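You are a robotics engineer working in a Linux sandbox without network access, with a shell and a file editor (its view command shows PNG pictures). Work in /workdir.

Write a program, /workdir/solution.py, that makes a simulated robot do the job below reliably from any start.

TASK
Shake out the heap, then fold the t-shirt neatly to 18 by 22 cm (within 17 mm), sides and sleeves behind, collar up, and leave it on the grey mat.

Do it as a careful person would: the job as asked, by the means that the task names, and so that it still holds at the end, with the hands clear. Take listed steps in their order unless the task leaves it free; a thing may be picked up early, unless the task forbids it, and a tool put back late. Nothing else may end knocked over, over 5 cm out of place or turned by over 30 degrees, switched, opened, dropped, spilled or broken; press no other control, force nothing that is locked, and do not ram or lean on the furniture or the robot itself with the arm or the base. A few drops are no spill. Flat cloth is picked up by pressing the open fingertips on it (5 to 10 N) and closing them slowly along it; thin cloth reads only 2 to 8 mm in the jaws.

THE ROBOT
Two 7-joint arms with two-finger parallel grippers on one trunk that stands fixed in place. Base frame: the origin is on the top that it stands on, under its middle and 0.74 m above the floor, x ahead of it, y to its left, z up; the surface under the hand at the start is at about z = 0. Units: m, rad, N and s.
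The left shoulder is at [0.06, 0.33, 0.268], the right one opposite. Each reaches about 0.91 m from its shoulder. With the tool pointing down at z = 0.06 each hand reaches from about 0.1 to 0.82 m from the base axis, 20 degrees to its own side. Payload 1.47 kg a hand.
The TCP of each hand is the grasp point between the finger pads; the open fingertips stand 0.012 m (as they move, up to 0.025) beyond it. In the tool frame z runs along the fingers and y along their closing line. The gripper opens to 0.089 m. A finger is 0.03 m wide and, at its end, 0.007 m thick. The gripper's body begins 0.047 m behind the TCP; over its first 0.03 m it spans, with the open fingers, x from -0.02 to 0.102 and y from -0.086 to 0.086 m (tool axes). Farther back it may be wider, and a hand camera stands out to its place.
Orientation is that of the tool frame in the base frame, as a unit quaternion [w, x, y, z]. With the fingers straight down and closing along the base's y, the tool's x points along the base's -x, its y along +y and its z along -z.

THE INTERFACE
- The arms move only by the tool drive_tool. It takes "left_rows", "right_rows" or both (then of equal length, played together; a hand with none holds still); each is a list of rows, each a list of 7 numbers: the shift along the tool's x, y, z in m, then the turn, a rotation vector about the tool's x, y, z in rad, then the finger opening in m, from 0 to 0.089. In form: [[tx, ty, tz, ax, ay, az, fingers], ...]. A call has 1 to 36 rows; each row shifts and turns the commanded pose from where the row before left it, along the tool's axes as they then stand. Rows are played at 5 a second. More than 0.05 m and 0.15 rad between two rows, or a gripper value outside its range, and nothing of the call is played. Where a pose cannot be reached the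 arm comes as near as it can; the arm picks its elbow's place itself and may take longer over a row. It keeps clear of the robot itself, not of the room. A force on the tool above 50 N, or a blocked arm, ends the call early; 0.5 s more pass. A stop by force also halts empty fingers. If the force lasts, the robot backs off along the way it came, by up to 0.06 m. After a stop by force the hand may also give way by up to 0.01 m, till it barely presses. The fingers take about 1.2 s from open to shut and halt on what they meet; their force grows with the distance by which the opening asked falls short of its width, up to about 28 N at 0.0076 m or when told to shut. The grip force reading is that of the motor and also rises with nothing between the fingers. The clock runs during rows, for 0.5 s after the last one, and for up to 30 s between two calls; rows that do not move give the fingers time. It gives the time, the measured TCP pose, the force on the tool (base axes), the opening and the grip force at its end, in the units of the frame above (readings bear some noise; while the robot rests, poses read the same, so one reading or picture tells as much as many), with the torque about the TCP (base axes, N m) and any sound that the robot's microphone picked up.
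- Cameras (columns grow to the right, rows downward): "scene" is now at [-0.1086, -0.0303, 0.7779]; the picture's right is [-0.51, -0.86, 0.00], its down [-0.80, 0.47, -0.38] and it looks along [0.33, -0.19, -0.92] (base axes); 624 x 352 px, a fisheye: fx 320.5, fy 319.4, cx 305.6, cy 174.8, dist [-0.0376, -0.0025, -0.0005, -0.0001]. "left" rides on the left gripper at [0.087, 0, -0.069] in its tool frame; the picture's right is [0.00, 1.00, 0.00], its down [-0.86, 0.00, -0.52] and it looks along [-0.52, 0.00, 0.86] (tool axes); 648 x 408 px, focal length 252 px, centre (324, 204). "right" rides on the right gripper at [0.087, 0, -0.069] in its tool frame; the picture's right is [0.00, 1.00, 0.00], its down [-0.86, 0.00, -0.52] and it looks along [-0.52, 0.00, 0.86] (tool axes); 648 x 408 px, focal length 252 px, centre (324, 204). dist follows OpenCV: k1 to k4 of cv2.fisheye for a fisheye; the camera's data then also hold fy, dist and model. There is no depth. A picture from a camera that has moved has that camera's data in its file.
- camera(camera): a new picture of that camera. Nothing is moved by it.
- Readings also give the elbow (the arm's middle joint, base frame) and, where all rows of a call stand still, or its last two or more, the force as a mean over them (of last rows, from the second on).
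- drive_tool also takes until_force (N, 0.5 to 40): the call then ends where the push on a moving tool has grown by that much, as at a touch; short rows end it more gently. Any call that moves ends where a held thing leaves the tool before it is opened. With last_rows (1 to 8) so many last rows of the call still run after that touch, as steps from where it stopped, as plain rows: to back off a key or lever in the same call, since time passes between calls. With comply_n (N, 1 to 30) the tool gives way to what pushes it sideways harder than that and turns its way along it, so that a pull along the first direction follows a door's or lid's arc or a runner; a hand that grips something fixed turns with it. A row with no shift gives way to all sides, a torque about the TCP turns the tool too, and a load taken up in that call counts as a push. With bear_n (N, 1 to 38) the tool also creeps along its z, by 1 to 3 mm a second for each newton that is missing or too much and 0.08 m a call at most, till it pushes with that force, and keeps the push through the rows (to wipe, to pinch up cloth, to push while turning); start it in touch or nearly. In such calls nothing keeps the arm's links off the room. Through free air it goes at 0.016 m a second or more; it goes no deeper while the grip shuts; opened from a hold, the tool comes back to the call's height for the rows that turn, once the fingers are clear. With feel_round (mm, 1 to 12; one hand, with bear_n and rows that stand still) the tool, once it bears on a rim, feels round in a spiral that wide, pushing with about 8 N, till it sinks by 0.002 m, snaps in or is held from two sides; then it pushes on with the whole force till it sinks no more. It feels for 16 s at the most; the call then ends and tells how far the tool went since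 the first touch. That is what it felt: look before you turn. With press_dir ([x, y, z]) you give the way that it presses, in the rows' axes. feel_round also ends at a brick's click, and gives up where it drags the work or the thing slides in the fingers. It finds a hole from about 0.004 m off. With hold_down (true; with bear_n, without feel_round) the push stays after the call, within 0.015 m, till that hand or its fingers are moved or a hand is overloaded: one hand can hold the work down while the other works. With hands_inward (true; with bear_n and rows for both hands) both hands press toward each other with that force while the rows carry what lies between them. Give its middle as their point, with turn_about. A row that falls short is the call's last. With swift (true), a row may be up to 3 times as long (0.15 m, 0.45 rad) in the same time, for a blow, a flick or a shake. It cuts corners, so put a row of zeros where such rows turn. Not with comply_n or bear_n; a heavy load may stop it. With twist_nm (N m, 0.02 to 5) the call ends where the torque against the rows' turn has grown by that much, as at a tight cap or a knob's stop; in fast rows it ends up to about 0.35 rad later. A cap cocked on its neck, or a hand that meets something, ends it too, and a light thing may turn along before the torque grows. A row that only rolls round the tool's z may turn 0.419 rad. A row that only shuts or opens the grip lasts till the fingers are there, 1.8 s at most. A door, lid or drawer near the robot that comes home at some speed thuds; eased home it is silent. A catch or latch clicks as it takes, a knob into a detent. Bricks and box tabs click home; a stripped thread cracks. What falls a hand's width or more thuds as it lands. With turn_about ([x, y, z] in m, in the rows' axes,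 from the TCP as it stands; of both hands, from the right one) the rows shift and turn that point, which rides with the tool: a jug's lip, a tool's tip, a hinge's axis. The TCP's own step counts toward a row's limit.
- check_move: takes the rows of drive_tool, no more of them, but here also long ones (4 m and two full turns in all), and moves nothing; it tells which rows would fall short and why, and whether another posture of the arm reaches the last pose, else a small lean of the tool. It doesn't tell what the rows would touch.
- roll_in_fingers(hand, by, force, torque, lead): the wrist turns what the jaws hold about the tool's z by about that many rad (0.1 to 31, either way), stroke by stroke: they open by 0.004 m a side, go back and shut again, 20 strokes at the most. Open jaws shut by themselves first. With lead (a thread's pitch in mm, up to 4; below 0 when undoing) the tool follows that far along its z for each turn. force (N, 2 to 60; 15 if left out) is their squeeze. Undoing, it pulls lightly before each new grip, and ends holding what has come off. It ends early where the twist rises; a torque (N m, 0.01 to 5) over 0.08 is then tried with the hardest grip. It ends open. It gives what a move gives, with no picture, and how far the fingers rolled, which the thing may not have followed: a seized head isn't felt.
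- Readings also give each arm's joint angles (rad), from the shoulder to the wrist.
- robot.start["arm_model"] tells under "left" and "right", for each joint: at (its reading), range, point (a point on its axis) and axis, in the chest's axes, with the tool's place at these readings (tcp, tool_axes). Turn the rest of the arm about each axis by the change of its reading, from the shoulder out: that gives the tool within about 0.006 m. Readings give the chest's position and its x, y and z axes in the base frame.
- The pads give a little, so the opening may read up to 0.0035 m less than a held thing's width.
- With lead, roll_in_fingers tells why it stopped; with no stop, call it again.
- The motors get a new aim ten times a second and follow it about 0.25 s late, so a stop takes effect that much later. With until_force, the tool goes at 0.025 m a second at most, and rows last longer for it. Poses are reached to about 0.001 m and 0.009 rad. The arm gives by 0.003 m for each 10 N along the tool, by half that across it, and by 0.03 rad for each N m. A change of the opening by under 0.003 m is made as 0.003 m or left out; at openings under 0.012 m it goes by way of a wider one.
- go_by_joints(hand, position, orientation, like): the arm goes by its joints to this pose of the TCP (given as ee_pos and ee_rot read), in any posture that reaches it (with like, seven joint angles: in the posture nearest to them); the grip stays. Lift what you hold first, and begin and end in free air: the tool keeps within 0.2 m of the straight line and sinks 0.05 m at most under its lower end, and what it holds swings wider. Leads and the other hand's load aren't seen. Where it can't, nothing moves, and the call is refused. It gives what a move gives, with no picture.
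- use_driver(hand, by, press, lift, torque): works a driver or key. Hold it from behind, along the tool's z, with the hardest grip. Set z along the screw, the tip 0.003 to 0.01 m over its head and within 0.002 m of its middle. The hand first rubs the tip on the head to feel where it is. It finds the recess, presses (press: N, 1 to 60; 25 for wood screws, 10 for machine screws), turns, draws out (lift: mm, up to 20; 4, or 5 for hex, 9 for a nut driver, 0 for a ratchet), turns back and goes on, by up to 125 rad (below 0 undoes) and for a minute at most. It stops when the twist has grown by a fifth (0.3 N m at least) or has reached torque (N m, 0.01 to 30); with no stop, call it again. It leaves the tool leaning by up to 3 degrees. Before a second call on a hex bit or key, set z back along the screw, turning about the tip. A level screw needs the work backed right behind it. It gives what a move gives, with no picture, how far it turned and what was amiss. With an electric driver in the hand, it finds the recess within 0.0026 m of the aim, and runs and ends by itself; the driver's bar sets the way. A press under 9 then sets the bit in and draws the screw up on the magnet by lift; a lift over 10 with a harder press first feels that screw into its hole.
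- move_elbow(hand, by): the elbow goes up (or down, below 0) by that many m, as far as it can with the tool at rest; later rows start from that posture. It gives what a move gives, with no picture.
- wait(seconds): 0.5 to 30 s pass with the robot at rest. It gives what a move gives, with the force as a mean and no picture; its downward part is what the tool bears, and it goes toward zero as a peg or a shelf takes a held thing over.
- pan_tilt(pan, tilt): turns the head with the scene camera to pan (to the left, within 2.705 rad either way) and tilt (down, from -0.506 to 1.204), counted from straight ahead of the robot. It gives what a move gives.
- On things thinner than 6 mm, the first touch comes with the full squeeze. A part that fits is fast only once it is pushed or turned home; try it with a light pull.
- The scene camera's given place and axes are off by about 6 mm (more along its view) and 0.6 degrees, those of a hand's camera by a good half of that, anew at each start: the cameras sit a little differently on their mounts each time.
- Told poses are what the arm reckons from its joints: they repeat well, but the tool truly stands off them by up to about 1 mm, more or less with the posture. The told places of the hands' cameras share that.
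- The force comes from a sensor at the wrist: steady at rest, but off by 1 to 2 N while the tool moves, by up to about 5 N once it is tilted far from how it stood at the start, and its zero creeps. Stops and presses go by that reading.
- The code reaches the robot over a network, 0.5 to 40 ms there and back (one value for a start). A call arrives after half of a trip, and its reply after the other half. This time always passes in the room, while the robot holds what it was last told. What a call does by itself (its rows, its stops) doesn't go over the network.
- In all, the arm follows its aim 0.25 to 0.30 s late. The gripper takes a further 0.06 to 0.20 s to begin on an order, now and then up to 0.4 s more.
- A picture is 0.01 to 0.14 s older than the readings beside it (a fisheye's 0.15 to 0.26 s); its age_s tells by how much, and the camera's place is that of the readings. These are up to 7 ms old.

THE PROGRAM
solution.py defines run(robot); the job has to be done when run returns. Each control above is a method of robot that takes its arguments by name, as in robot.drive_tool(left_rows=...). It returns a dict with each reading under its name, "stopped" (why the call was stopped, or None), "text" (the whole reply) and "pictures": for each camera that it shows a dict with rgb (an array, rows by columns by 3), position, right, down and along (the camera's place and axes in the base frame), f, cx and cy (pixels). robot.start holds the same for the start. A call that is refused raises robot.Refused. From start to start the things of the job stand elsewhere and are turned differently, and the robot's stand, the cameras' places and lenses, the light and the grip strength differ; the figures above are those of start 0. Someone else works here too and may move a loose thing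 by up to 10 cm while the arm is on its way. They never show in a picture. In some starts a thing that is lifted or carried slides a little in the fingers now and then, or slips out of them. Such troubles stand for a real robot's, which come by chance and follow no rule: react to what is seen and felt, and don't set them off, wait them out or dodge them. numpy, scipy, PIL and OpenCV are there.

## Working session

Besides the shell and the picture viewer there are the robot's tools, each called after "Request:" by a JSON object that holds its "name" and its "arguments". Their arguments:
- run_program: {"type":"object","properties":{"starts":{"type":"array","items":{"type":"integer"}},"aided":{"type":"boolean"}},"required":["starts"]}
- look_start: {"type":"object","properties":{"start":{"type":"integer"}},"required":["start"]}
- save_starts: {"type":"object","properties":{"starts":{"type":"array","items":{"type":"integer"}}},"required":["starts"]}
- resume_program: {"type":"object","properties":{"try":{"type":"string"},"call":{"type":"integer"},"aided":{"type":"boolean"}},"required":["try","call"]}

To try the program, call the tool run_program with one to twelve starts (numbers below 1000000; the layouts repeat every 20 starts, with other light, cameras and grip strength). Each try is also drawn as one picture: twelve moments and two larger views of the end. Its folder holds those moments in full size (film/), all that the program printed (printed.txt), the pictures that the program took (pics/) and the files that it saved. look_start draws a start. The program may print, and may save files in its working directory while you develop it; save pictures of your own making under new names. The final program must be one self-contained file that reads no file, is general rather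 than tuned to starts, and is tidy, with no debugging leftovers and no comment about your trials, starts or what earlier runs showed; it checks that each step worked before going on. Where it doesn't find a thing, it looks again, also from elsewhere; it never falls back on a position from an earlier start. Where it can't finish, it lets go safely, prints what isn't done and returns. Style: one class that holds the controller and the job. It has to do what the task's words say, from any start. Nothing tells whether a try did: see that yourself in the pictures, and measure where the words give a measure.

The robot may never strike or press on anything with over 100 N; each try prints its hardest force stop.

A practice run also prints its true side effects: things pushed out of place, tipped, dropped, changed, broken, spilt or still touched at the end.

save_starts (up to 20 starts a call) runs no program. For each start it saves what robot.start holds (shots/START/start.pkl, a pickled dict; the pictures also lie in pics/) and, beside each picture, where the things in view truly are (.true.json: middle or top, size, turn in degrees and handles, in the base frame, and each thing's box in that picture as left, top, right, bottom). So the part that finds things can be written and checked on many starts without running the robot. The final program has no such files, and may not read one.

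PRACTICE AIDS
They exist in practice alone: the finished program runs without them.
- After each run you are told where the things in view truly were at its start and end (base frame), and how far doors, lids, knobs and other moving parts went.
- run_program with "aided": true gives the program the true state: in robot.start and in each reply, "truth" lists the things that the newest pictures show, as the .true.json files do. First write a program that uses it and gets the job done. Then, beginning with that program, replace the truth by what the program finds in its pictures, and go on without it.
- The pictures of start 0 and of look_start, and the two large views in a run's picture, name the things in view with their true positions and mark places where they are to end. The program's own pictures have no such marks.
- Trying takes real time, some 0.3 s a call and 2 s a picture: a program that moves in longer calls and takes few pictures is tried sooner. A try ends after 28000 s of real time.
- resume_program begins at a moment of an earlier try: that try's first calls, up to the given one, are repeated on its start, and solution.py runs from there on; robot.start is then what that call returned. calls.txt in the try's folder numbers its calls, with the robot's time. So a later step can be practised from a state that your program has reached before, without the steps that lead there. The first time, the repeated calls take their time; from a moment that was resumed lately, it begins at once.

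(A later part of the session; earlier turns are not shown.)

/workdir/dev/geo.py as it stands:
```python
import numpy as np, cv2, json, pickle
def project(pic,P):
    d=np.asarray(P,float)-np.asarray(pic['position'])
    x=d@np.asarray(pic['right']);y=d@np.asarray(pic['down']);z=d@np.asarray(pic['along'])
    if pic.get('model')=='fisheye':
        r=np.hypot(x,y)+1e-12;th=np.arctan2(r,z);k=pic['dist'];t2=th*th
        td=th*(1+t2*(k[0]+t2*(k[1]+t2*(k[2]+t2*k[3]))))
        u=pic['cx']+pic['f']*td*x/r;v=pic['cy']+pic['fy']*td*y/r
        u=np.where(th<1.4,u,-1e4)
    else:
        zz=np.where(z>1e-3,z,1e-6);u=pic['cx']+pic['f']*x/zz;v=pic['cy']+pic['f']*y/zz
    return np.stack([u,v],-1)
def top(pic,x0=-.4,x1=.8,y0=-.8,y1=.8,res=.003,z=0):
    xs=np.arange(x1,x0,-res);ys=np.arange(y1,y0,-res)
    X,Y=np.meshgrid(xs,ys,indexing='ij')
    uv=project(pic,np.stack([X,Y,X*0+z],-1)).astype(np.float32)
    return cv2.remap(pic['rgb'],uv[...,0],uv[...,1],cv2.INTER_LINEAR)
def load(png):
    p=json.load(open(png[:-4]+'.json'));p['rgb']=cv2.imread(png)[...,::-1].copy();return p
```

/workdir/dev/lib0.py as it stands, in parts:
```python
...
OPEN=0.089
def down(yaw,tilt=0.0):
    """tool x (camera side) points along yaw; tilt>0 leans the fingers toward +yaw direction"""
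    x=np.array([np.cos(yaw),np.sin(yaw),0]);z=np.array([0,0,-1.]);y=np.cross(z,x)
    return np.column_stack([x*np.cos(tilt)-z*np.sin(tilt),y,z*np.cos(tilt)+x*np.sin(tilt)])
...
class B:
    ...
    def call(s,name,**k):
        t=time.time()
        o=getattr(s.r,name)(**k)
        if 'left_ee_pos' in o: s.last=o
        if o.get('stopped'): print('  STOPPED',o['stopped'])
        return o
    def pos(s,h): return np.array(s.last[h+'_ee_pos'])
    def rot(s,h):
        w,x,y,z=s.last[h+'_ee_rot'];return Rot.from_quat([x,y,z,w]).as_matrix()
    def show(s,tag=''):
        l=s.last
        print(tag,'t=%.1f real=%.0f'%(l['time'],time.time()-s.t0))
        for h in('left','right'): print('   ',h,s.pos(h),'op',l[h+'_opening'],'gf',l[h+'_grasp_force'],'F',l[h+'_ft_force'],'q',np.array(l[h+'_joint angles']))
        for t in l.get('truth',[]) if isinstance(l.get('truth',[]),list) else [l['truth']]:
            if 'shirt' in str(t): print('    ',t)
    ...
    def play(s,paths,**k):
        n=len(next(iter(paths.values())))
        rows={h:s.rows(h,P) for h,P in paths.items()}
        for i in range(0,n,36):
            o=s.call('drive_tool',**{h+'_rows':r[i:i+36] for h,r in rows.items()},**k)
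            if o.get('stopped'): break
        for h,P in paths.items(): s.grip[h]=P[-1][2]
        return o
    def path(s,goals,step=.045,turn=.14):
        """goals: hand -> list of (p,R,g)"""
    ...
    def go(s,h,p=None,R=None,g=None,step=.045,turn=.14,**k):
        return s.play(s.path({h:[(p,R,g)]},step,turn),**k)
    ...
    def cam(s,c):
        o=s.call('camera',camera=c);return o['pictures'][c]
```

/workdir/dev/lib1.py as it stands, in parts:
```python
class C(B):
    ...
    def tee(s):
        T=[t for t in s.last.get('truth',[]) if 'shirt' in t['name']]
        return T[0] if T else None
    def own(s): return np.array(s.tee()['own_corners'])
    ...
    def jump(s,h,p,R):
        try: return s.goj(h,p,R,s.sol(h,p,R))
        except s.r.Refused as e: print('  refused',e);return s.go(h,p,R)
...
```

View /workdir/pics/s1.png

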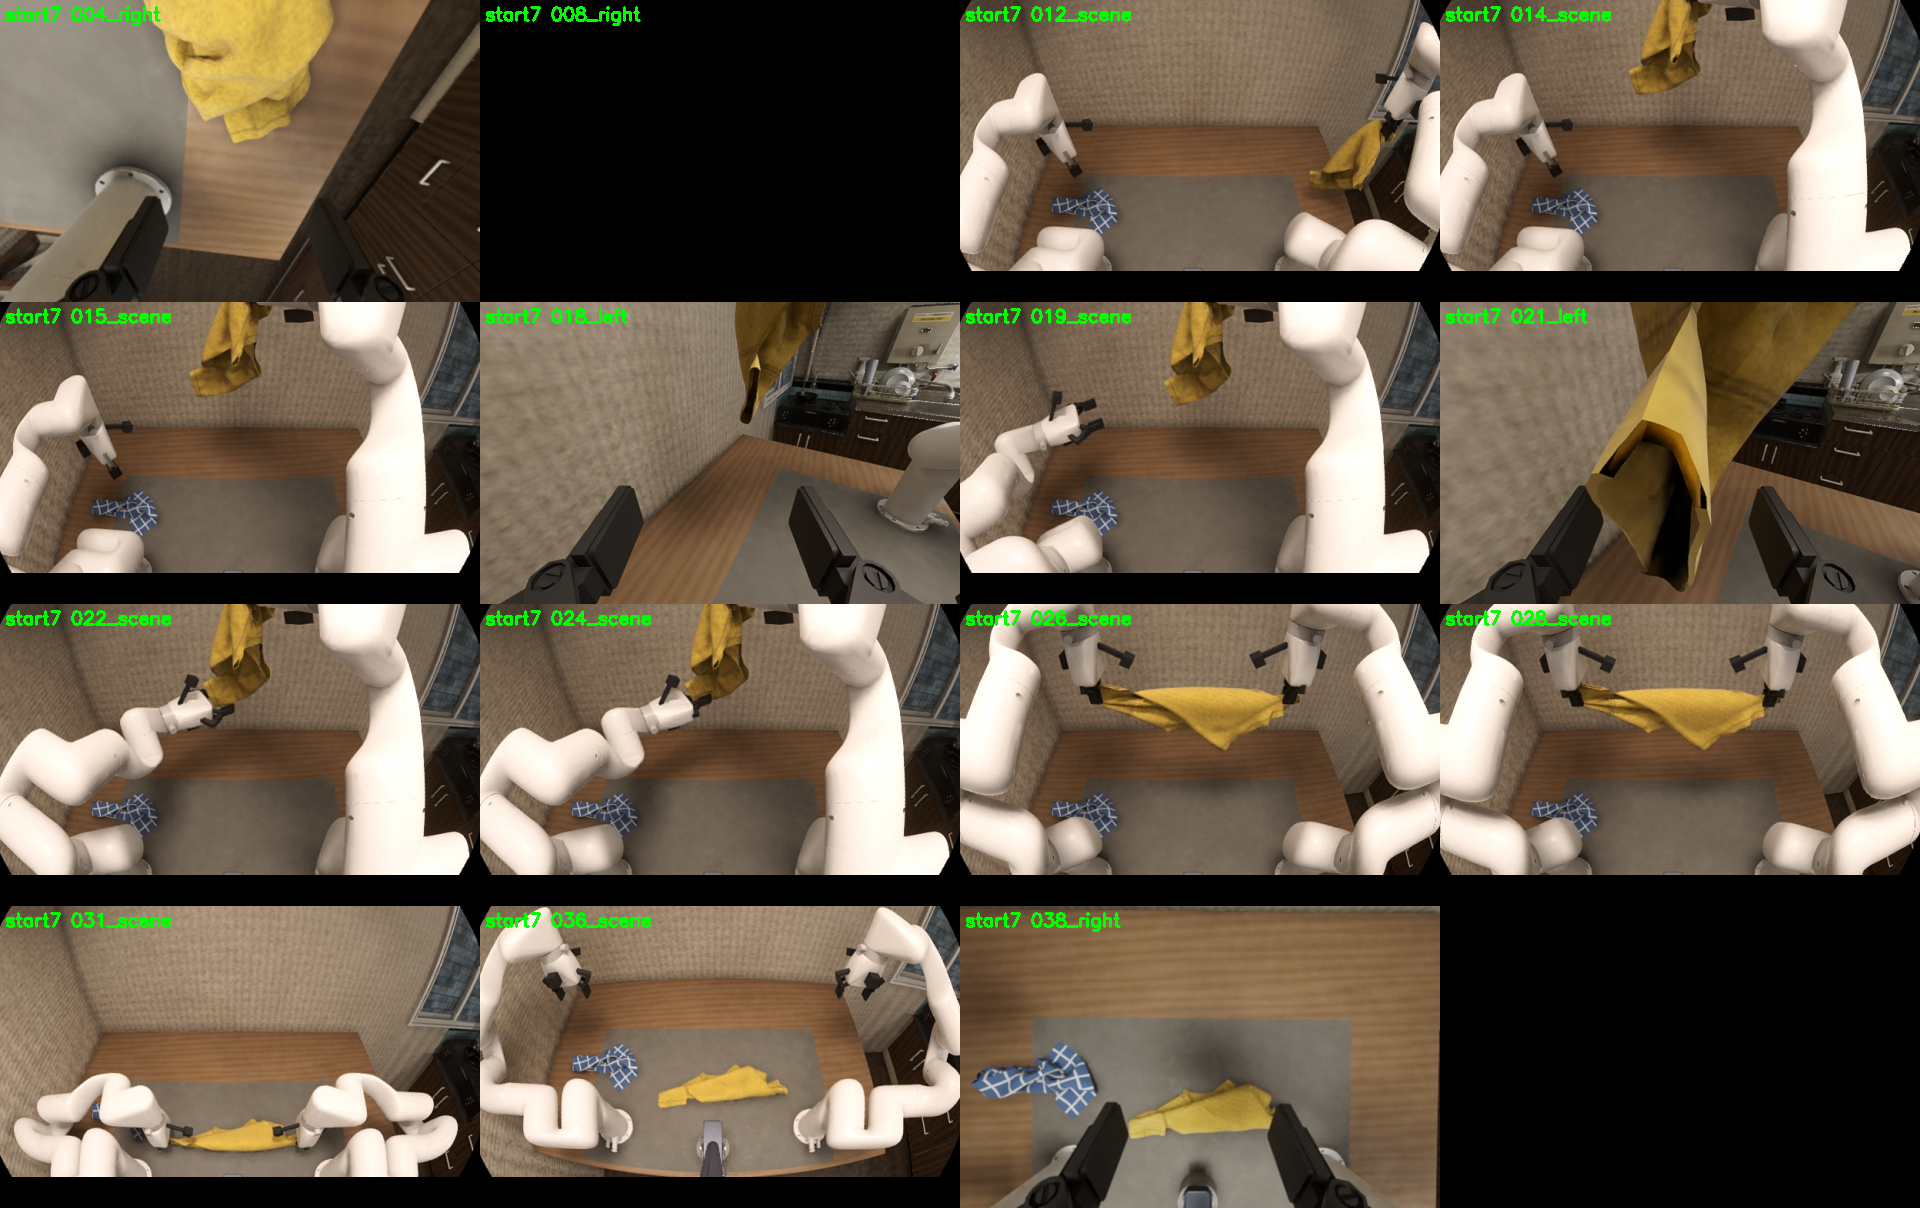

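View /workdir/pics/s2.png

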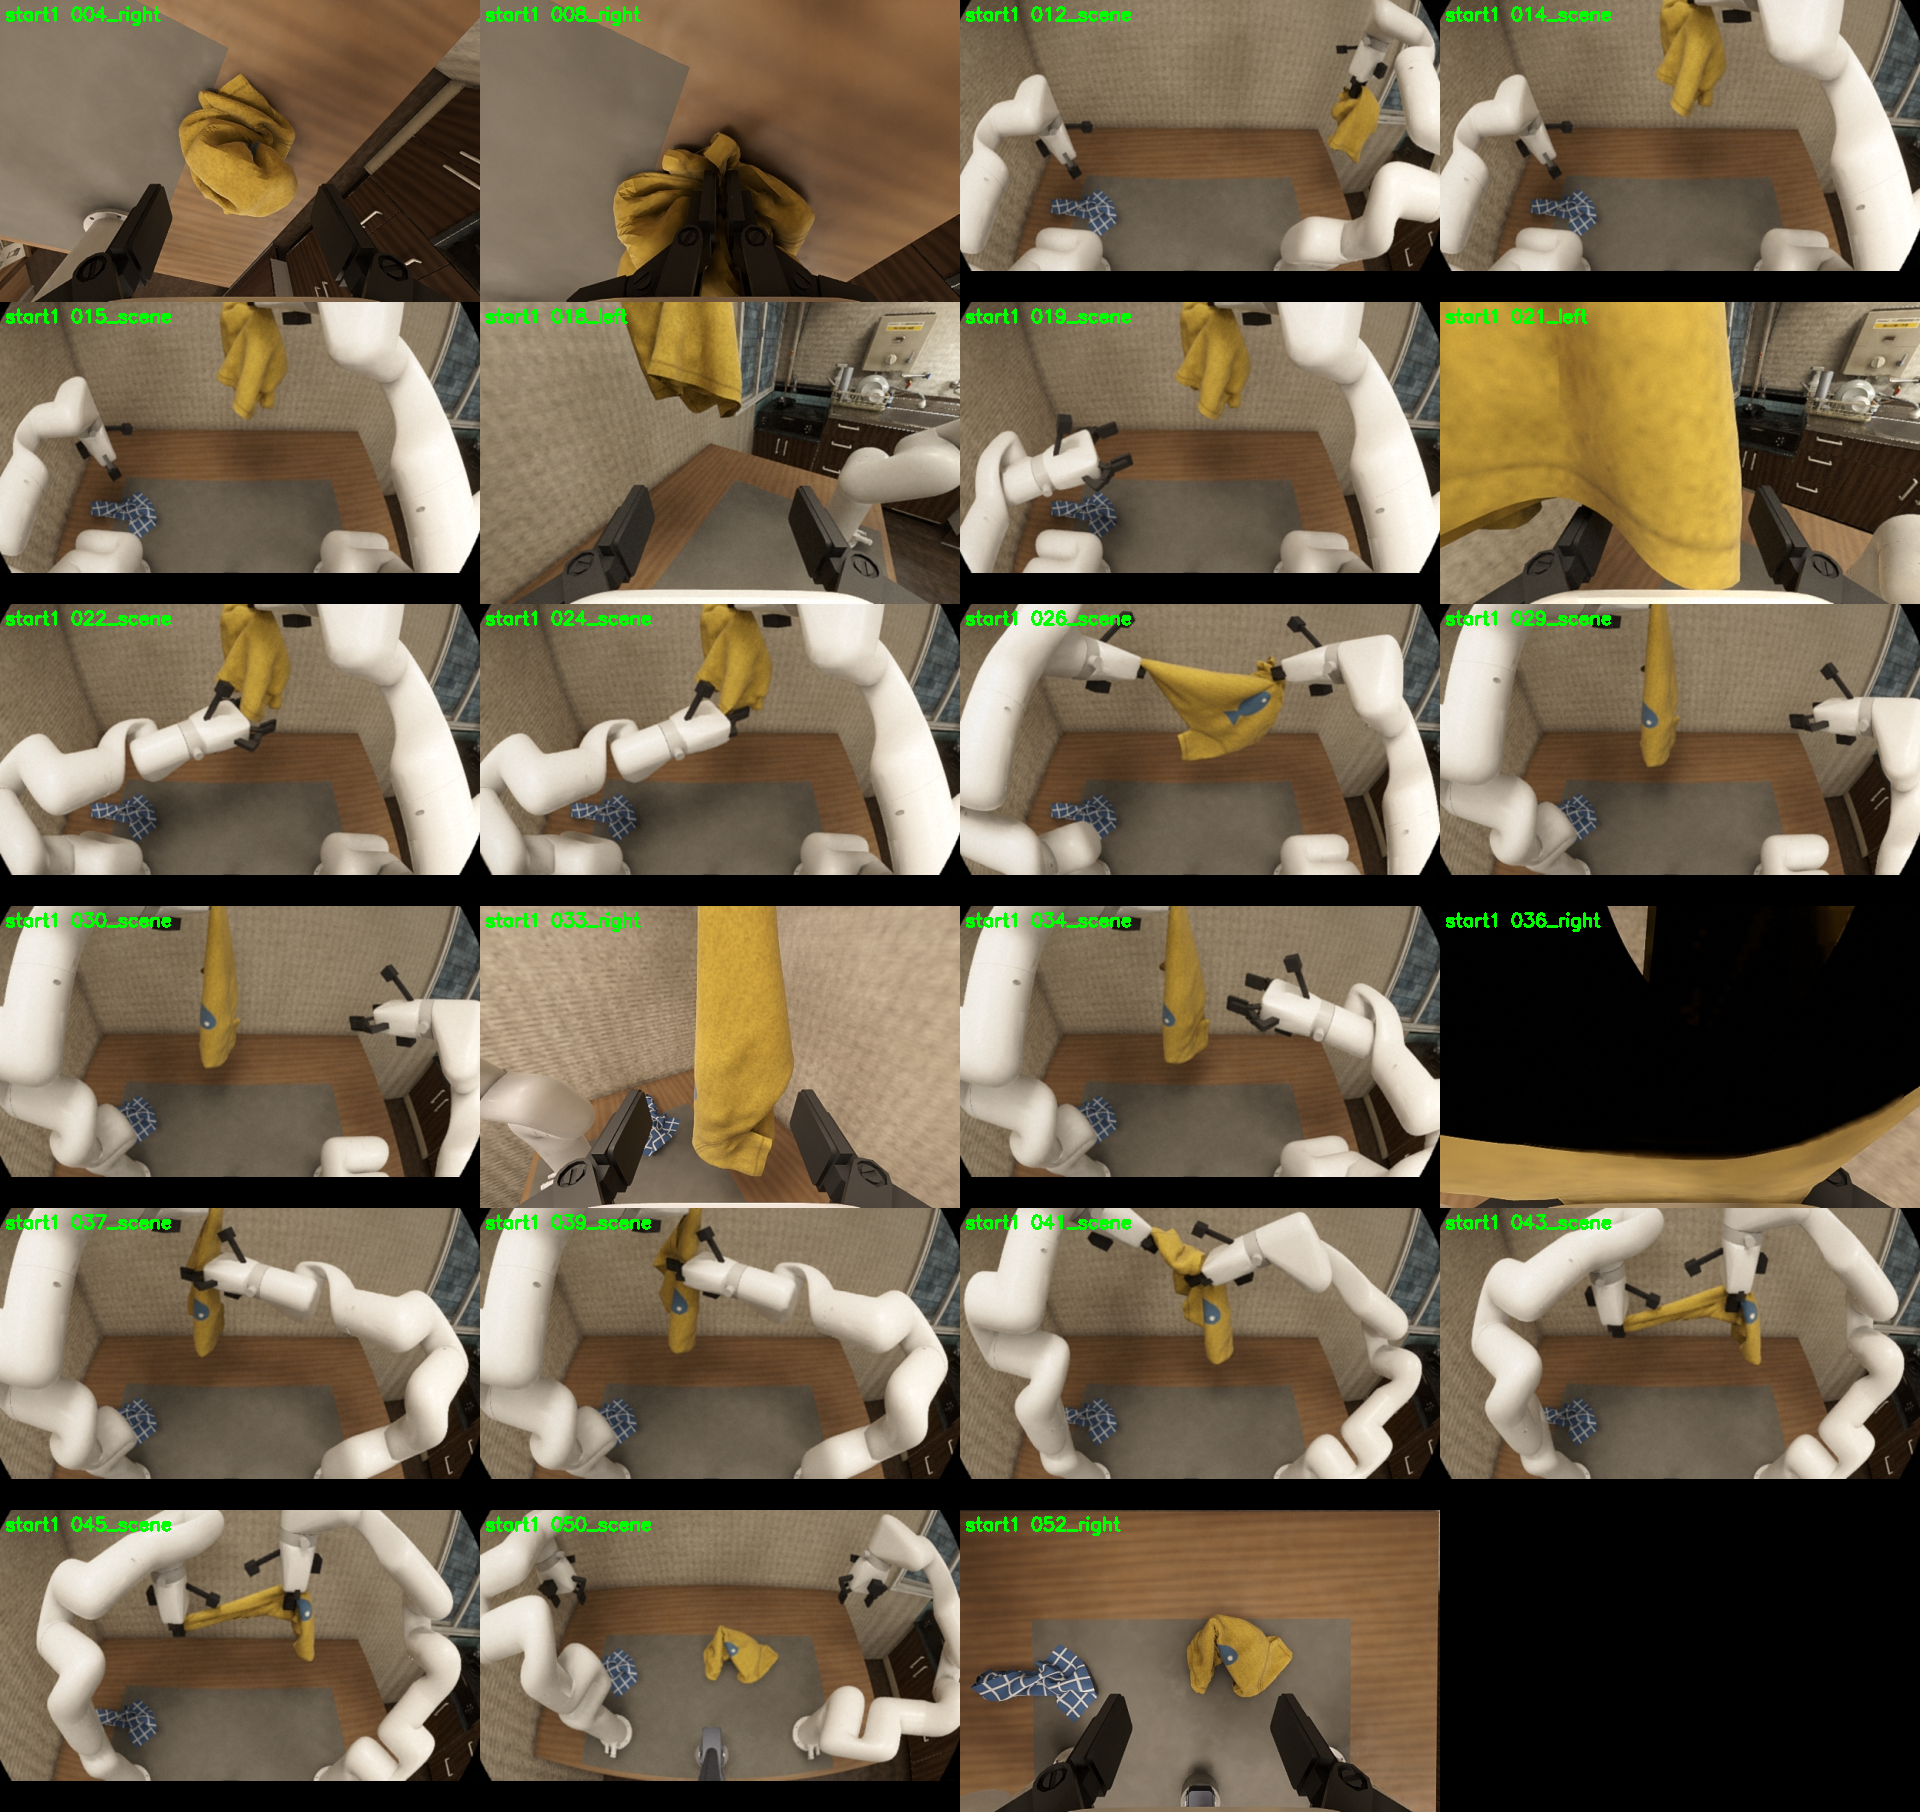

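```bash
cd /workdir; cat > dev/tr.py <<'E'
import sys,ast,numpy as np
np.set_printoptions(precision=3,suppress=True,linewidth=170)
for l in open(sys.argv[1]):
    if l.strip().startswith("{'name'"):
        t=ast.literal_eval(l.strip());o=np.array(t['own_corners']+[t['neck']])
        d=lambda i,j:round(float(np.linalg.norm(o[i]-o[j])),3)
        print('     open',t['lies_open'],o.tolist(),'01',d(0,1),'02',d(0,2),'03',d(0,3),'12',d(1,2),'13',d(1,3),'23',d(2,3),'0n',d(0,4),'1n',d(1,4))
    elif not l.startswith('    '): print(l.rstrip()[:150])
E
python3 dev/tr.py runs/004_start1/printed.txt; python3 dev/tr.py runs/004_start7/printed.txt
```

```text
start t=0.0 real=0
     open 0.2 [[0.345, -0.406, 0.001], [0.339, -0.479, 0.001], [0.228, -0.513, 0.001], [0.421, -0.446, 0.001], [0.295, -0.563, 0.005]] 01 0.073 02 0.159 03 0.086 12 0.116 13 0.088 23 0.204 0n 0.165 1n 0.095
low t=7.2 real=17
     open 0.2 [[0.344, -0.406, 0.001], [0.337, -0.48, 0.001], [0.228, -0.513, 0.001], [0.421, -0.446, 0.001], [0.295, -0.563, 0.005]] 01 0.074 02 0.158 03 0.087 12 0.114 13 0.091 23 0.204 0n 0.165 1n 0.093
pinched t=11.3 real=79
     open 0.2 [[0.347, -0.408, 0.002], [0.335, -0.482, 0.002], [0.228, -0.513, 0.001], [0.422, -0.448, 0.007], [0.296, -0.564, 0.005]] 01 0.075 02 0.159 03 0.085 12 0.111 13 0.094 23 0.205 0n 0.164 1n 0.091
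lifted t=16.5 real=140
     open 0.12 [[0.358, -0.446, 0.297], [0.369, -0.473, 0.347], [0.318, -0.516, 0.285], [0.421, -0.449, 0.473], [0.373, -0.492, 0.332]] 01 0.058 02 0.082 03 0.187 12 0.091 13 0.138 23 0.225 0n 0.06 1n 0.025
hung t=19.4 real=168
     open 0.12 [[0.422, 0.007, 0.472], [0.335, -0.03, 0.446], [0.418, -0.075, 0.42], [0.427, -0.034, 0.71], [0.443, -0.038, 0.515]] 01 0.098 02 0.097 03 0.242 12 0.098 13 0.28 23 0.293 0n 0.066 1n 0.128
before take t=24.1 real=220
     open 0.12 [[0.428, 0.007, 0.473], [0.337, -0.055, 0.441], [0.422, -0.098, 0.422], [0.427, -0.034, 0.711], [0.449, -0.037, 0.516]] 01 0.115 02 0.117 03 0.242 12 0.097 13 0.285 23 0.296 0n 0.065 1n 0.136
taken t=28.1 real=264
     open 0.12 [[0.428, 0.007, 0.473], [0.34, -0.065, 0.44], [0.419, -0.1, 0.422], [0.427, -0.034, 0.71], [0.448, -0.038, 0.516]] 01 0.118 02 0.119 03 0.241 12 0.088 13 0.285 23 0.296 0n 0.065 1n 0.135
both t=30.3 real=288
     open 0.16 [[0.423, 0.006, 0.366], [0.371, 0.124, 0.529], [0.38, 0.017, 0.252], [0.408, -0.184, 0.55], [0.409, -0.216, 0.348]] 01 0.208 02 0.122 03 0.265 12 0.297 13 0.311 23 0.361 0n 0.223 1n 0.387
hung2 t=33.8 real=320
     open 0.1 [[0.418, 0.072, 0.521], [0.398, 0.049, 0.677], [0.464, 0.068, 0.396], [0.435, 0.003, 0.263], [0.418, 0.04, 0.307]] 01 0.159 02 0.133 03 0.268 12 0.289 13 0.418 23 0.151 0n 0.216 1n 0.371
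before take t=38.3 real=359
     open 0.1 [[0.445, 0.08, 0.519], [0.397, 0.049, 0.677], [0.476, 0.048, 0.395], [0.428, -0.033, 0.265], [0.426, 0.018, 0.307]] 01 0.168 02 0.132 03 0.279 12 0.293 13 0.421 23 0.161 0n 0.222 1n 0.372
taken t=43.1 real=413
     open 0.09 [[0.441, 0.081, 0.531], [0.397, 0.049, 0.677], [0.471, 0.136, 0.418], [0.492, 0.065, 0.278], [0.45, 0.068, 0.317]] 01 0.156 02 0.129 03 0.259 12 0.283 13 0.41 23 0.158 0n 0.215 1n 0.364
stretched t=46.2 real=451
     open 0.13 [[0.405, -0.018, 0.52], [0.379, 0.095, 0.603], [0.41, 0.005, 0.39], [0.447, -0.096, 0.289], [0.408, -0.094, 0.329]] 01 0.143 02 0.132 03 0.247 12 0.233 13 0.374 23 0.148 0n 0.206 1n 0.334
shaken t=49.3 real=487
     open 0.13 [[0.354, -0.131, 0.501], [0.357, 0.148, 0.402], [0.36, -0.158, 0.404], [0.418, -0.18, 0.328], [0.381, -0.182, 0.371]] 01 0.296 02 0.101 03 0.191 12 0.306 13 0.342 23 0.098 0n 0.142 1n 0.332
laid t=50.1 real=497
     open 0.14 [[0.387, -0.131, 0.486], [0.371, 0.151, 0.4], [0.39, -0.158, 0.389], [0.458, -0.195, 0.317], [0.417, -0.183, 0.356]] 01 0.295 02 0.101 03 0.194 12 0.31 13 0.366 23 0.106 0n 0.143 1n 0.34
end t=61.2 real=547
     open 0.28 [[0.339, -0.038, 0.023], [0.268, -0.006, 0.002], [0.387, -0.07, 0.001], [0.366, -0.221, 0.003], [0.331, -0.13, 0.001]] 01 0.081 02 0.062 03 0.186 12 0.135 13 0.236 23 0.152 0n 0.095 1n 0.139
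start t=0.0 real=0
     open 0.21 [[0.347, -0.384, 0.001], [0.337, -0.457, 0.001], [0.224, -0.485, 0.001], [0.42, -0.429, 0.001], [0.289, -0.538, 0.005]] 01 0.074 02 0.159 03 0.086 12 0.116 13 0.088 23 0.204 0n 0.165 1n 0.094
low t=7.1 real=13
     open 0.21 [[0.347, -0.384, 0.001], [0.337, -0.457, 0.001], [0.224, -0.483, 0.001], [0.42, -0.429, 0.001], [0.288, -0.538, 0.005]] 01 0.074 02 0.158 03 0.086 12 0.116 13 0.088 23 0.203 0n 0.165 1n 0.095
pinched t=11.7 real=65
     open 0.19 [[0.347, -0.384, 0.001], [0.335, -0.457, 0.001], [0.228, -0.484, 0.014], [0.42, -0.429, 0.001], [0.286, -0.539, 0.005]] 01 0.074 02 0.156 03 0.086 12 0.111 13 0.089 23 0.2 0n 0.167 1n 0.096
lifted t=16.9 real=125
     open 0.13 [[0.191, -0.433, 0.312], [0.23, -0.456, 0.376], [0.227, -0.483, 0.483], [0.337, -0.425, 0.108], [0.222, -0.489, 0.294]] 01 0.078 02 0.182 03 0.251 12 0.11 13 0.29 23 0.395 0n 0.066 1n 0.089
hung t=19.9 real=155
     open 0.14 [[0.371, 0.001, 0.549], [0.405, -0.01, 0.626], [0.407, -0.046, 0.683], [0.497, 0.091, 0.38], [0.409, -0.041, 0.544]] 01 0.085 02 0.146 03 0.229 12 0.067 13 0.281 23 0.344 0n 0.057 1n 0.088
before take t=23.1 real=189
     open 0.12 [[0.364, -0.004, 0.55], [0.403, -0.013, 0.627], [0.407, -0.046, 0.683], [0.475, 0.033, 0.364], [0.4, -0.054, 0.548]] 01 0.087 02 0.146 03 0.22 12 0.065 13 0.277 23 0.336 0n 0.062 1n 0.089
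taken t=26.9 real=226
     open 0.12 [[0.365, -0.003, 0.55], [0.403, -0.013, 0.627], [0.407, -0.046, 0.683], [0.476, 0.034, 0.36], [0.4, -0.052, 0.548]] 01 0.086 02 0.146 03 0.223 12 0.065 13 0.281 23 0.34 0n 0.06 1n 0.088
stretched t=30.1 real=266
     open 0.19 [[0.319, -0.075, 0.349], [0.344, -0.093, 0.414], [0.359, -0.238, 0.485], [0.359, 0.249, 0.505], [0.349, 0.007, 0.399]] 01 0.072 02 0.216 03 0.362 12 0.162 13 0.354 23 0.487 0n 0.101 1n 0.101
shaken t=31.6 real=283
     open 0.19 [[0.322, -0.075, 0.348], [0.346, -0.092, 0.419], [0.359, -0.241, 0.485], [0.36, 0.248, 0.505], [0.345, 0.006, 0.401]] 01 0.077 02 0.218 03 0.361 12 0.163 13 0.351 23 0.489 0n 0.099 1n 0.1
laid t=39.4 real=373
     open 0.25 [[0.291, -0.075, 0.002], [0.231, -0.09, 0.007], [0.195, -0.24, 0.036], [0.196, 0.249, 0.054], [0.259, 0.008, 0.002]] 01 0.062 02 0.194 03 0.342 12 0.157 13 0.344 23 0.489 0n 0.089 1n 0.102
end t=48.2 real=407
     open 0.27 [[0.293, -0.086, 0.002], [0.233, -0.102, 0.008], [0.187, -0.244, 0.025], [0.153, 0.185, 0.007], [0.262, -0.013, 0.002]] 01 0.062 02 0.192 03 0.305 12 0.15 13 0.298 23 0.431 0n 0.079 1n 0.094
```

View /workdir/runs/004_start1/pics/026_scene.png

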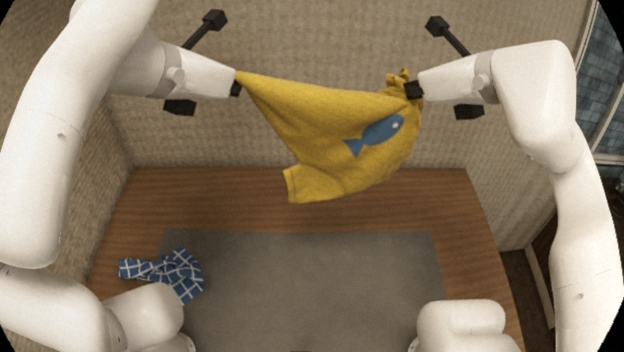

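```bash
cd /workdir/dev; cat > t.py <<'E'
from geo import *
np.set_printoptions(precision=2,suppress=True,linewidth=170)
for i in range(20):
    d=pickle.load(open(f'../shots/{i}/start.pkl','rb'));pic=d['pictures']['scene']
    T={}
    for c in ['scene','left','right']:
        for t in json.load(open(f'../shots/{i}/pics/000_{c}.true.json'))['things']: T[t['name']]=t
    m=T.get('grey mat',{'top':[.06,-.018,0],'yaw':45});a=np.radians(m['yaw']);u=np.array([np.cos(a),np.sin(a),0]);v=np.array([-u[1],u[0],0]);c=np.array(m['top'])
    def col(P,pic=pic):
        uv=project(pic,np.array(P)).astype(int)
        if not(3<uv[0]<620 and 3<uv[1]<348):return np.ones(3)*np.nan
        return np.median(pic['rgb'][uv[1]-3:uv[1]+4,uv[0]-3:uv[0]+4].reshape(-1,3),0)+1.
    g=col([.22,0,0])
    f=lambda k:np.r_[np.log(k[0]/k[1])-np.log(g[0]/g[1]),np.log(k[1]/k[2])-np.log(g[1]/g[2]),k[1]/g[1]]
    if m['yaw']==45: w=col(c+.53*u-.2*v);fl=col(c+.15*u-.4*v);wall=col(c-.8*u-.2*v)
    else: w=col(c+.38*v+.1*u);fl=col(c-.36*v+.1*u);wall=col(c+.62*v+.1*u)
    print(i,g,'wood',f(w),'floor',f(fl),'wall',f(wall),'shirt',f(col(T['yellow t-shirt']['centre'])))
E
python3 t.py
```

```text
0 [117. 106.  93.] wood [0.17 0.18 1.02] floor [0.07 0.03 0.71] wall [0.05 0.05 1.14] shirt [0.14 0.76 1.34]
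1 [110.  99.  82.] wood [0.23 0.3  0.61] floor [ 0.05 -0.01  0.76] wall [0.05 0.07 1.05] shirt [0.09 0.25 1.24]
2 [118. 105.  91.] wood [0.18 0.21 0.95] floor [0.1  0.07 0.5 ] wall [0.05 0.05 1.12] shirt [0.14 0.78 1.25]
3 [112. 102.  86.] wood [0.21 0.27 0.93] floor [nan nan nan] wall [0.04 0.05 0.7 ] shirt [-0.05 -0.1   2.13]
4 [140. 131. 119.] wood [0.15 0.15 1.01] floor [0.13 0.1  0.61] wall [0.05 0.07 1.07] shirt [0.11 0.73 1.31]
5 [103. 100.  92.] wood [0.18 0.17 1.06] floor [0.11 0.02 0.59] wall [0.05 0.06 1.15] shirt [0.15 0.77 1.27]
6 [119. 108.  94.] wood [0.24 0.29 0.77] floor [0.05 0.   0.92] wall [-0.01 -0.02  1.27] shirt [-0.08 -0.11  2.31]
7 [142. 126. 110.] wood [0.24 0.28 0.63] floor [nan nan nan] wall [0.04 0.05 0.75] shirt [-0.07 -0.08  1.91]
8 [111. 108.  98.] wood [0.25 0.29 0.67] floor [ 0.03 -0.    0.83] wall [0.04 0.02 1.03] shirt [ 0.   -0.05  1.51]
9 [141. 123. 108.] wood [0.17 0.2  1.02] floor [0.11 0.05 0.65] wall [0.06 0.06 1.11] shirt [0.11 0.73 1.37]
10 [138. 128. 114.] wood [0.17 0.19 1.04] floor [0.1  0.04 0.53] wall [0.05 0.05 1.09] shirt [0.12 0.71 1.38]
11 [114. 108. 105.] wood [0.25 0.26 0.66] floor [0.03 0.   0.88] wall [0.09 0.06 0.54] shirt [0.15 0.79 1.11]
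12 [104.  90.  81.] wood [0.25 0.26 0.76] floor [-0.03 -0.21  0.62] wall [ 0.04 -0.01  1.14] shirt [0.14 0.72 1.4 ]
13 [113. 100.  91.] wood [0.15 0.2  1.19] floor [0.06 0.05 0.76] wall [0.04 0.07 1.22] shirt [0.16 0.74 1.33]
14 [128. 111.  85.] wood [0.14 0.19 1.13] floor [0.1  0.09 0.63] wall [0.04 0.07 1.13] shirt [0.13 0.78 1.43]
15 [123. 119. 113.] wood [0.16 0.2  1.03] floor [0.1  0.06 0.49] wall [0.07 0.07 1.03] shirt [0.14 0.74 1.26]
16 [117. 107.  95.] wood [0.13 0.18 1.15] floor [0.11 0.1  0.56] wall [0.04 0.08 1.15] shirt [0.13 0.81 1.35]
17 [108. 101.  90.] wood [0.16 0.18 1.07] floor [0.08 0.04 0.74] wall [0.05 0.05 1.21] shirt [0.15 0.79 1.3 ]
18 [144. 133. 121.] wood [0.15 0.16 1.02] floor [0.13 0.09 0.57] wall [0.05 0.07 1.02] shirt [0.11 0.73 1.31]
19 [122. 112.  99.] wood [0.26 0.27 0.66] floor [ 0.06 -0.    0.79] wall [ 0.01 -0.04  1.46] shirt [0.12 0.6  1.11]
```

```bash
cd /workdir; cat > dev/lib2.py <<'E'
from scipy import ndimage as ndi
SH={'left':np.array([.06,.33]),'right':np.array([.06,-.33])}
HANDS=('left','right')
def wrap(a): return (a+np.pi)%(2*np.pi)-np.pi
def unit(v): v=np.asarray(v,float);return v/(np.linalg.norm(v)+1e-12)
def ang(v): return np.arctan2(v[1],v[0])
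def dirv(a): return np.array([np.cos(a),np.sin(a)])
def project(pic,P):
    d=np.asarray(P,float)-np.asarray(pic['position'])
    x=d@np.asarray(pic['right']);y=d@np.asarray(pic['down']);z=d@np.asarray(pic['along'])
    if pic.get('model')=='fisheye':
        r=np.hypot(x,y)+1e-12;th=np.arctan2(r,z);k=pic['dist'];t2=th*th
        td=th*(1+t2*(k[0]+t2*(k[1]+t2*(k[2]+t2*k[3]))))
        u=pic['cx']+pic['f']*td*x/r;v=pic['cy']+pic['fy']*td*y/r
        u=np.where(th<1.4,u,-1e4)
    else:
        zz=np.where(z>1e-3,z,1e-6);u=pic['cx']+pic['f']*x/zz;v=pic['cy']+pic['f']*y/zz
    return np.stack([u,v],-1)
RES=.002;X0,Y0=-.1,-.85
GX,GY=np.meshgrid(np.arange(X0,.85,RES),np.arange(Y0,.85,RES),indexing='ij')
def warp(pic,img,z=.004):
    uv=project(pic,np.stack([GX,GY,GX*0+z],-1)).astype(np.float32)
    return cv2.remap(img,uv[...,0],uv[...,1],cv2.INTER_LINEAR)
def yellow(rgb):
    L=np.log(cv2.GaussianBlur(rgb.astype(np.float32),(0,0),.8)+6)
    return 2*L[...,1]-L[...,0]-L[...,2]
def biggest(m):
    l,n=ndi.label(m)
    if not n:return m
    return ndi.binary_fill_holes(l==1+np.argmax(np.bincount(l.ravel())[1:]))
def shirt_mask(pic,z=.004):
    return biggest(ndi.binary_opening(warp(pic,yellow(pic['rgb']),z)>.3,iterations=1))
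def pts(m): return np.stack([GX[m],GY[m]],-1)
def tip(P,d,inset=.012):
    t=P[np.argmax(P@d)];n=P[np.linalg.norm(P-t,axis=1)<.035];v=unit(n.mean(0)-t)
    return t+inset*v,v
class D(C):
    def azi(s,h,p): return ang(np.asarray(p)[:2]-SH[h])
    def yaw(s,h): return ang(s.rot(h)[:,0])
    def pick_yaw(s,h,a,p):
        z=s.azi(h,p);return z+(a-z+np.pi/2)%np.pi-np.pi/2
    def pinch(s,goals,w=.04,force=6):
        s.play(s.path({h:[([p[0],p[1],.08],R,w),([p[0],p[1],.033],R,w)] for h,(p,R) in goals.items()}))
        rows=[[0,0,0,0,0,0,w]]*2+[[0,0,0,0,0,0,float(g)] for g in np.linspace(w,0,5)[1:]]+[[0,0,0,0,0,0,0.]]
        o=s.call('drive_tool',**{h+'_rows':rows for h in goals},bear_n=force)
        for h in goals:s.grip[h]=0.
        s.show('pinched')
    def park(s,hands=HANDS):
        s.play(s.path({h:[([*s.pos(h)[:2],max(.14,s.pos(h)[2])],None,None),([.33,SH[h][1]*1.2,.3],down(0),None)] for h in hands}))
    def overview(s):
        pic=s.cam('scene');return shirt_mask(pic)
    def view(s,h,c,z=.36):
        a=s.azi(h,c);R=down(a,.42);p=np.array([*c,z])-R@[.087,0,-.069]+np.r_[dirv(a)*-.02,0]
        s.go(h,p,R,OPEN);return s.cam(h)
    def hang_len(s,h):
        pic=s.cam('scene');p=s.pos(h);n=unit(p[:2]-pic['position'][:2]);t=np.array([-n[1],n[0]])
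        a,z=np.meshgrid(np.arange(-.2,.2,.004),np.arange(0,p[2],.004))
        uv=project(pic,np.stack([p[0]+a*t[0],p[1]+a*t[1],z],-1)).astype(np.float32)
        m=biggest(cv2.remap(yellow(pic['rgb']),uv[...,0],uv[...,1],cv2.INTER_LINEAR)>.3)
        return p[2]-z[m].min() if m.any() else 0
    def shake(s,hands,amp=.12,n=2,d=(0,0,1)):
        P={h:[(s.pos(h)-np.array(d)*amp*k,s.rot(h),0.) for k in [1,1,0,0]*n] for h in hands}
        s.play(P,swift=True)
    def stretch(s,limit=.56,force=2.5):
        for i in range(12):
            a,b=s.pos('left'),s.pos('right');d=unit(a-b);w=np.linalg.norm(a-b)
            T=(np.array(s.last['right_ft_force'])-s.last['left_ft_force'])@d/2
            print('   stretch',round(w,3),round(T,2))
            if T>force or w>limit:break
            st=.02 if T<.7 else .007
            s.play(s.path({'left':[(a+d*st,None,0)],'right':[(b-d*st,None,0)]}))
        return w,T
E
cat > dev/e3.py <<'E'
def one_hand(b,h,rng):
    sg=1 if h=='left' else -1
    p=b.pos(h);b.go(h,[p[0],p[1],.3]);q=[.36,sg*.2,.56];b.go(h,q,down(b.azi(h,q),.3));b.shake([h]);b.show('hang')
    L=b.hang_len(h);print('hang length',L)
    y0=-.25 if h=='left' else .14
    q=np.array([.36,-.25,L+.03])
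    if h=='right':
        goals=[([.36,-.3,min(.56,L+.02)],down(0),0),([.36,-.3+.35*L,.6*L],None,0),([.36,-.3+L+.02,.04],down(.6),0)]
    else:
        goals=[([.36,.08,min(.56,L+.02)],down(-.6),0),([.36,.08-.35*L,.6*L],None,0),([.36,.08-min(L+.02,.38),.04],down(-1.),0)]
    b.play(b.path({h:goals}));b.show('strip');b.go(h,g=.05);b.park([h])
def two_hand(b,p,q,w,rng):
    if p[1]<q[1]:p,q=q,p
    a=ang(p-q);G={'left':(p,down(b.pick_yaw('left',a,p))),'right':(q,down(b.pick_yaw('right',a,q)))}
    print('two hand',p,q)
    b.pinch(G,w)
    d=np.linalg.norm(p-q);turn=wrap(np.pi/2-a);RZ=Rot.from_euler('z',turn).as_matrix()
    R={h:RZ@G[h][1] for h in HANDS}
    mk=lambda L,d:{'left':[([x,-.06+d/2,z],R['left'],0) for x,z in L],'right':[([x,-.06-d/2,z],R['right'],0) for x,z in L]}
    b.play(b.path({h:[([*G[h][0],.25],None,0)] for h in HANDS}))
    b.play(b.path(mk([(.36,.48)],d*.95)));b.cam('scene');b.shake(HANDS)
    d,T=b.stretch();b.cam('scene');b.show('stretched')
    b.play(b.path(mk([(.36,.48)],d-.03)));b.shake(HANDS,d=(1,0,0),amp=.1);b.cam('scene');b.show('shaken')
    b.play(b.path(mk([(.56,.42),(.53,.3),(.24,.05)],d-.015)));b.show('laid')
    b.play(b.path({h:[(None,None,.05)] for h in HANDS}));b.park()
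def look(b):
    m=b.overview();P=pts(m);c=(P.min(0)+P.max(0))/2;h='left' if c[1]>-.05 else 'right'
    pic=b.view(h,c,.42);b.show('look');m=shirt_mask(pic);print('area',m.sum()*RES**2);return pts(m)
def ends(P):
    H=cv2.convexHull(P.astype(np.float32))[:,0];Dm=np.linalg.norm(H[:,None]-H,axis=2);i,j=np.unravel_index(Dm.argmax(),Dm.shape)
    return unit(H[i]-H[j])
def run(robot):
    b=D(robot);b.show('start');c=np.array(b.tee()['centre'])
    rng=np.random.default_rng(int(robot.start['pictures']['scene']['rgb'].sum()));mode=int(rng.integers(3));w=[.03,.045][rng.integers(2)];print('MODE',mode,w)
    b.call('pan_tilt',pan=0,tilt=.95)
    b.jump('left',[.33,.4,.3],down(0));b.jump('right',[.33,-.4,.3],down(0))
    o=b.own();h='right'
    if mode==2:
        b.go(h,[c[0]+.0,c[1],.17],down(b.azi(h,c)),.06);b.go(h,[c[0],c[1],.095]);b.go(h,g=0);b.show('top')
    else:
        pic=b.view(h,c[:2],.33);P=pts(shirt_mask(pic));k=2+mode
        if np.linalg.norm(o[k][:2]-SH[h])<.2:k=5-k
        p,v=tip(P,unit((o[k]-c)[:2]),.01);print('tip',k,p,o[k])
        b.pinch({h:(p,down(b.pick_yaw(h,ang(v)+np.pi/2,p)))},w)
    one_hand(b,h,rng);P=look(b)
    if mode==2:
        p,v=tip(P,np.array([0,-1.]));b.park(['left'])
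        b.pinch({h:(p,down(b.pick_yaw(h,ang(v),p)))},w);one_hand(b,h,rng);P=look(b)
    d=ends(P);b.park();two_hand(b,tip(P,d)[0],tip(P,-d)[0],w,rng);P=look(b)
    t=b.tee();o=b.own()
    if t['lies_open']>.65:
        cc=np.array(t['centre'])[:2];p,q=[tip(P[np.linalg.norm(P-o[k][:2],axis=1)<.05],unit(o[k][:2]-cc),.018)[0] for k in(0,1)]
    else:
        q=tip(P,np.array([1.,0]))[0];E=[tip(P,np.array([-.5,s]))[0] for s in(1,-1)];p=max(E,key=lambda e:abs(e[1]-q[1]))
    b.park();two_hand(b,p,q,w,rng);look(b)
E
cat dev/lib0.py dev/kin.py dev/armdata.py dev/lib1.py dev/lib2.py dev/e3.py > solution.py; python3 -c "import solution"
```

```text
(no output)
```

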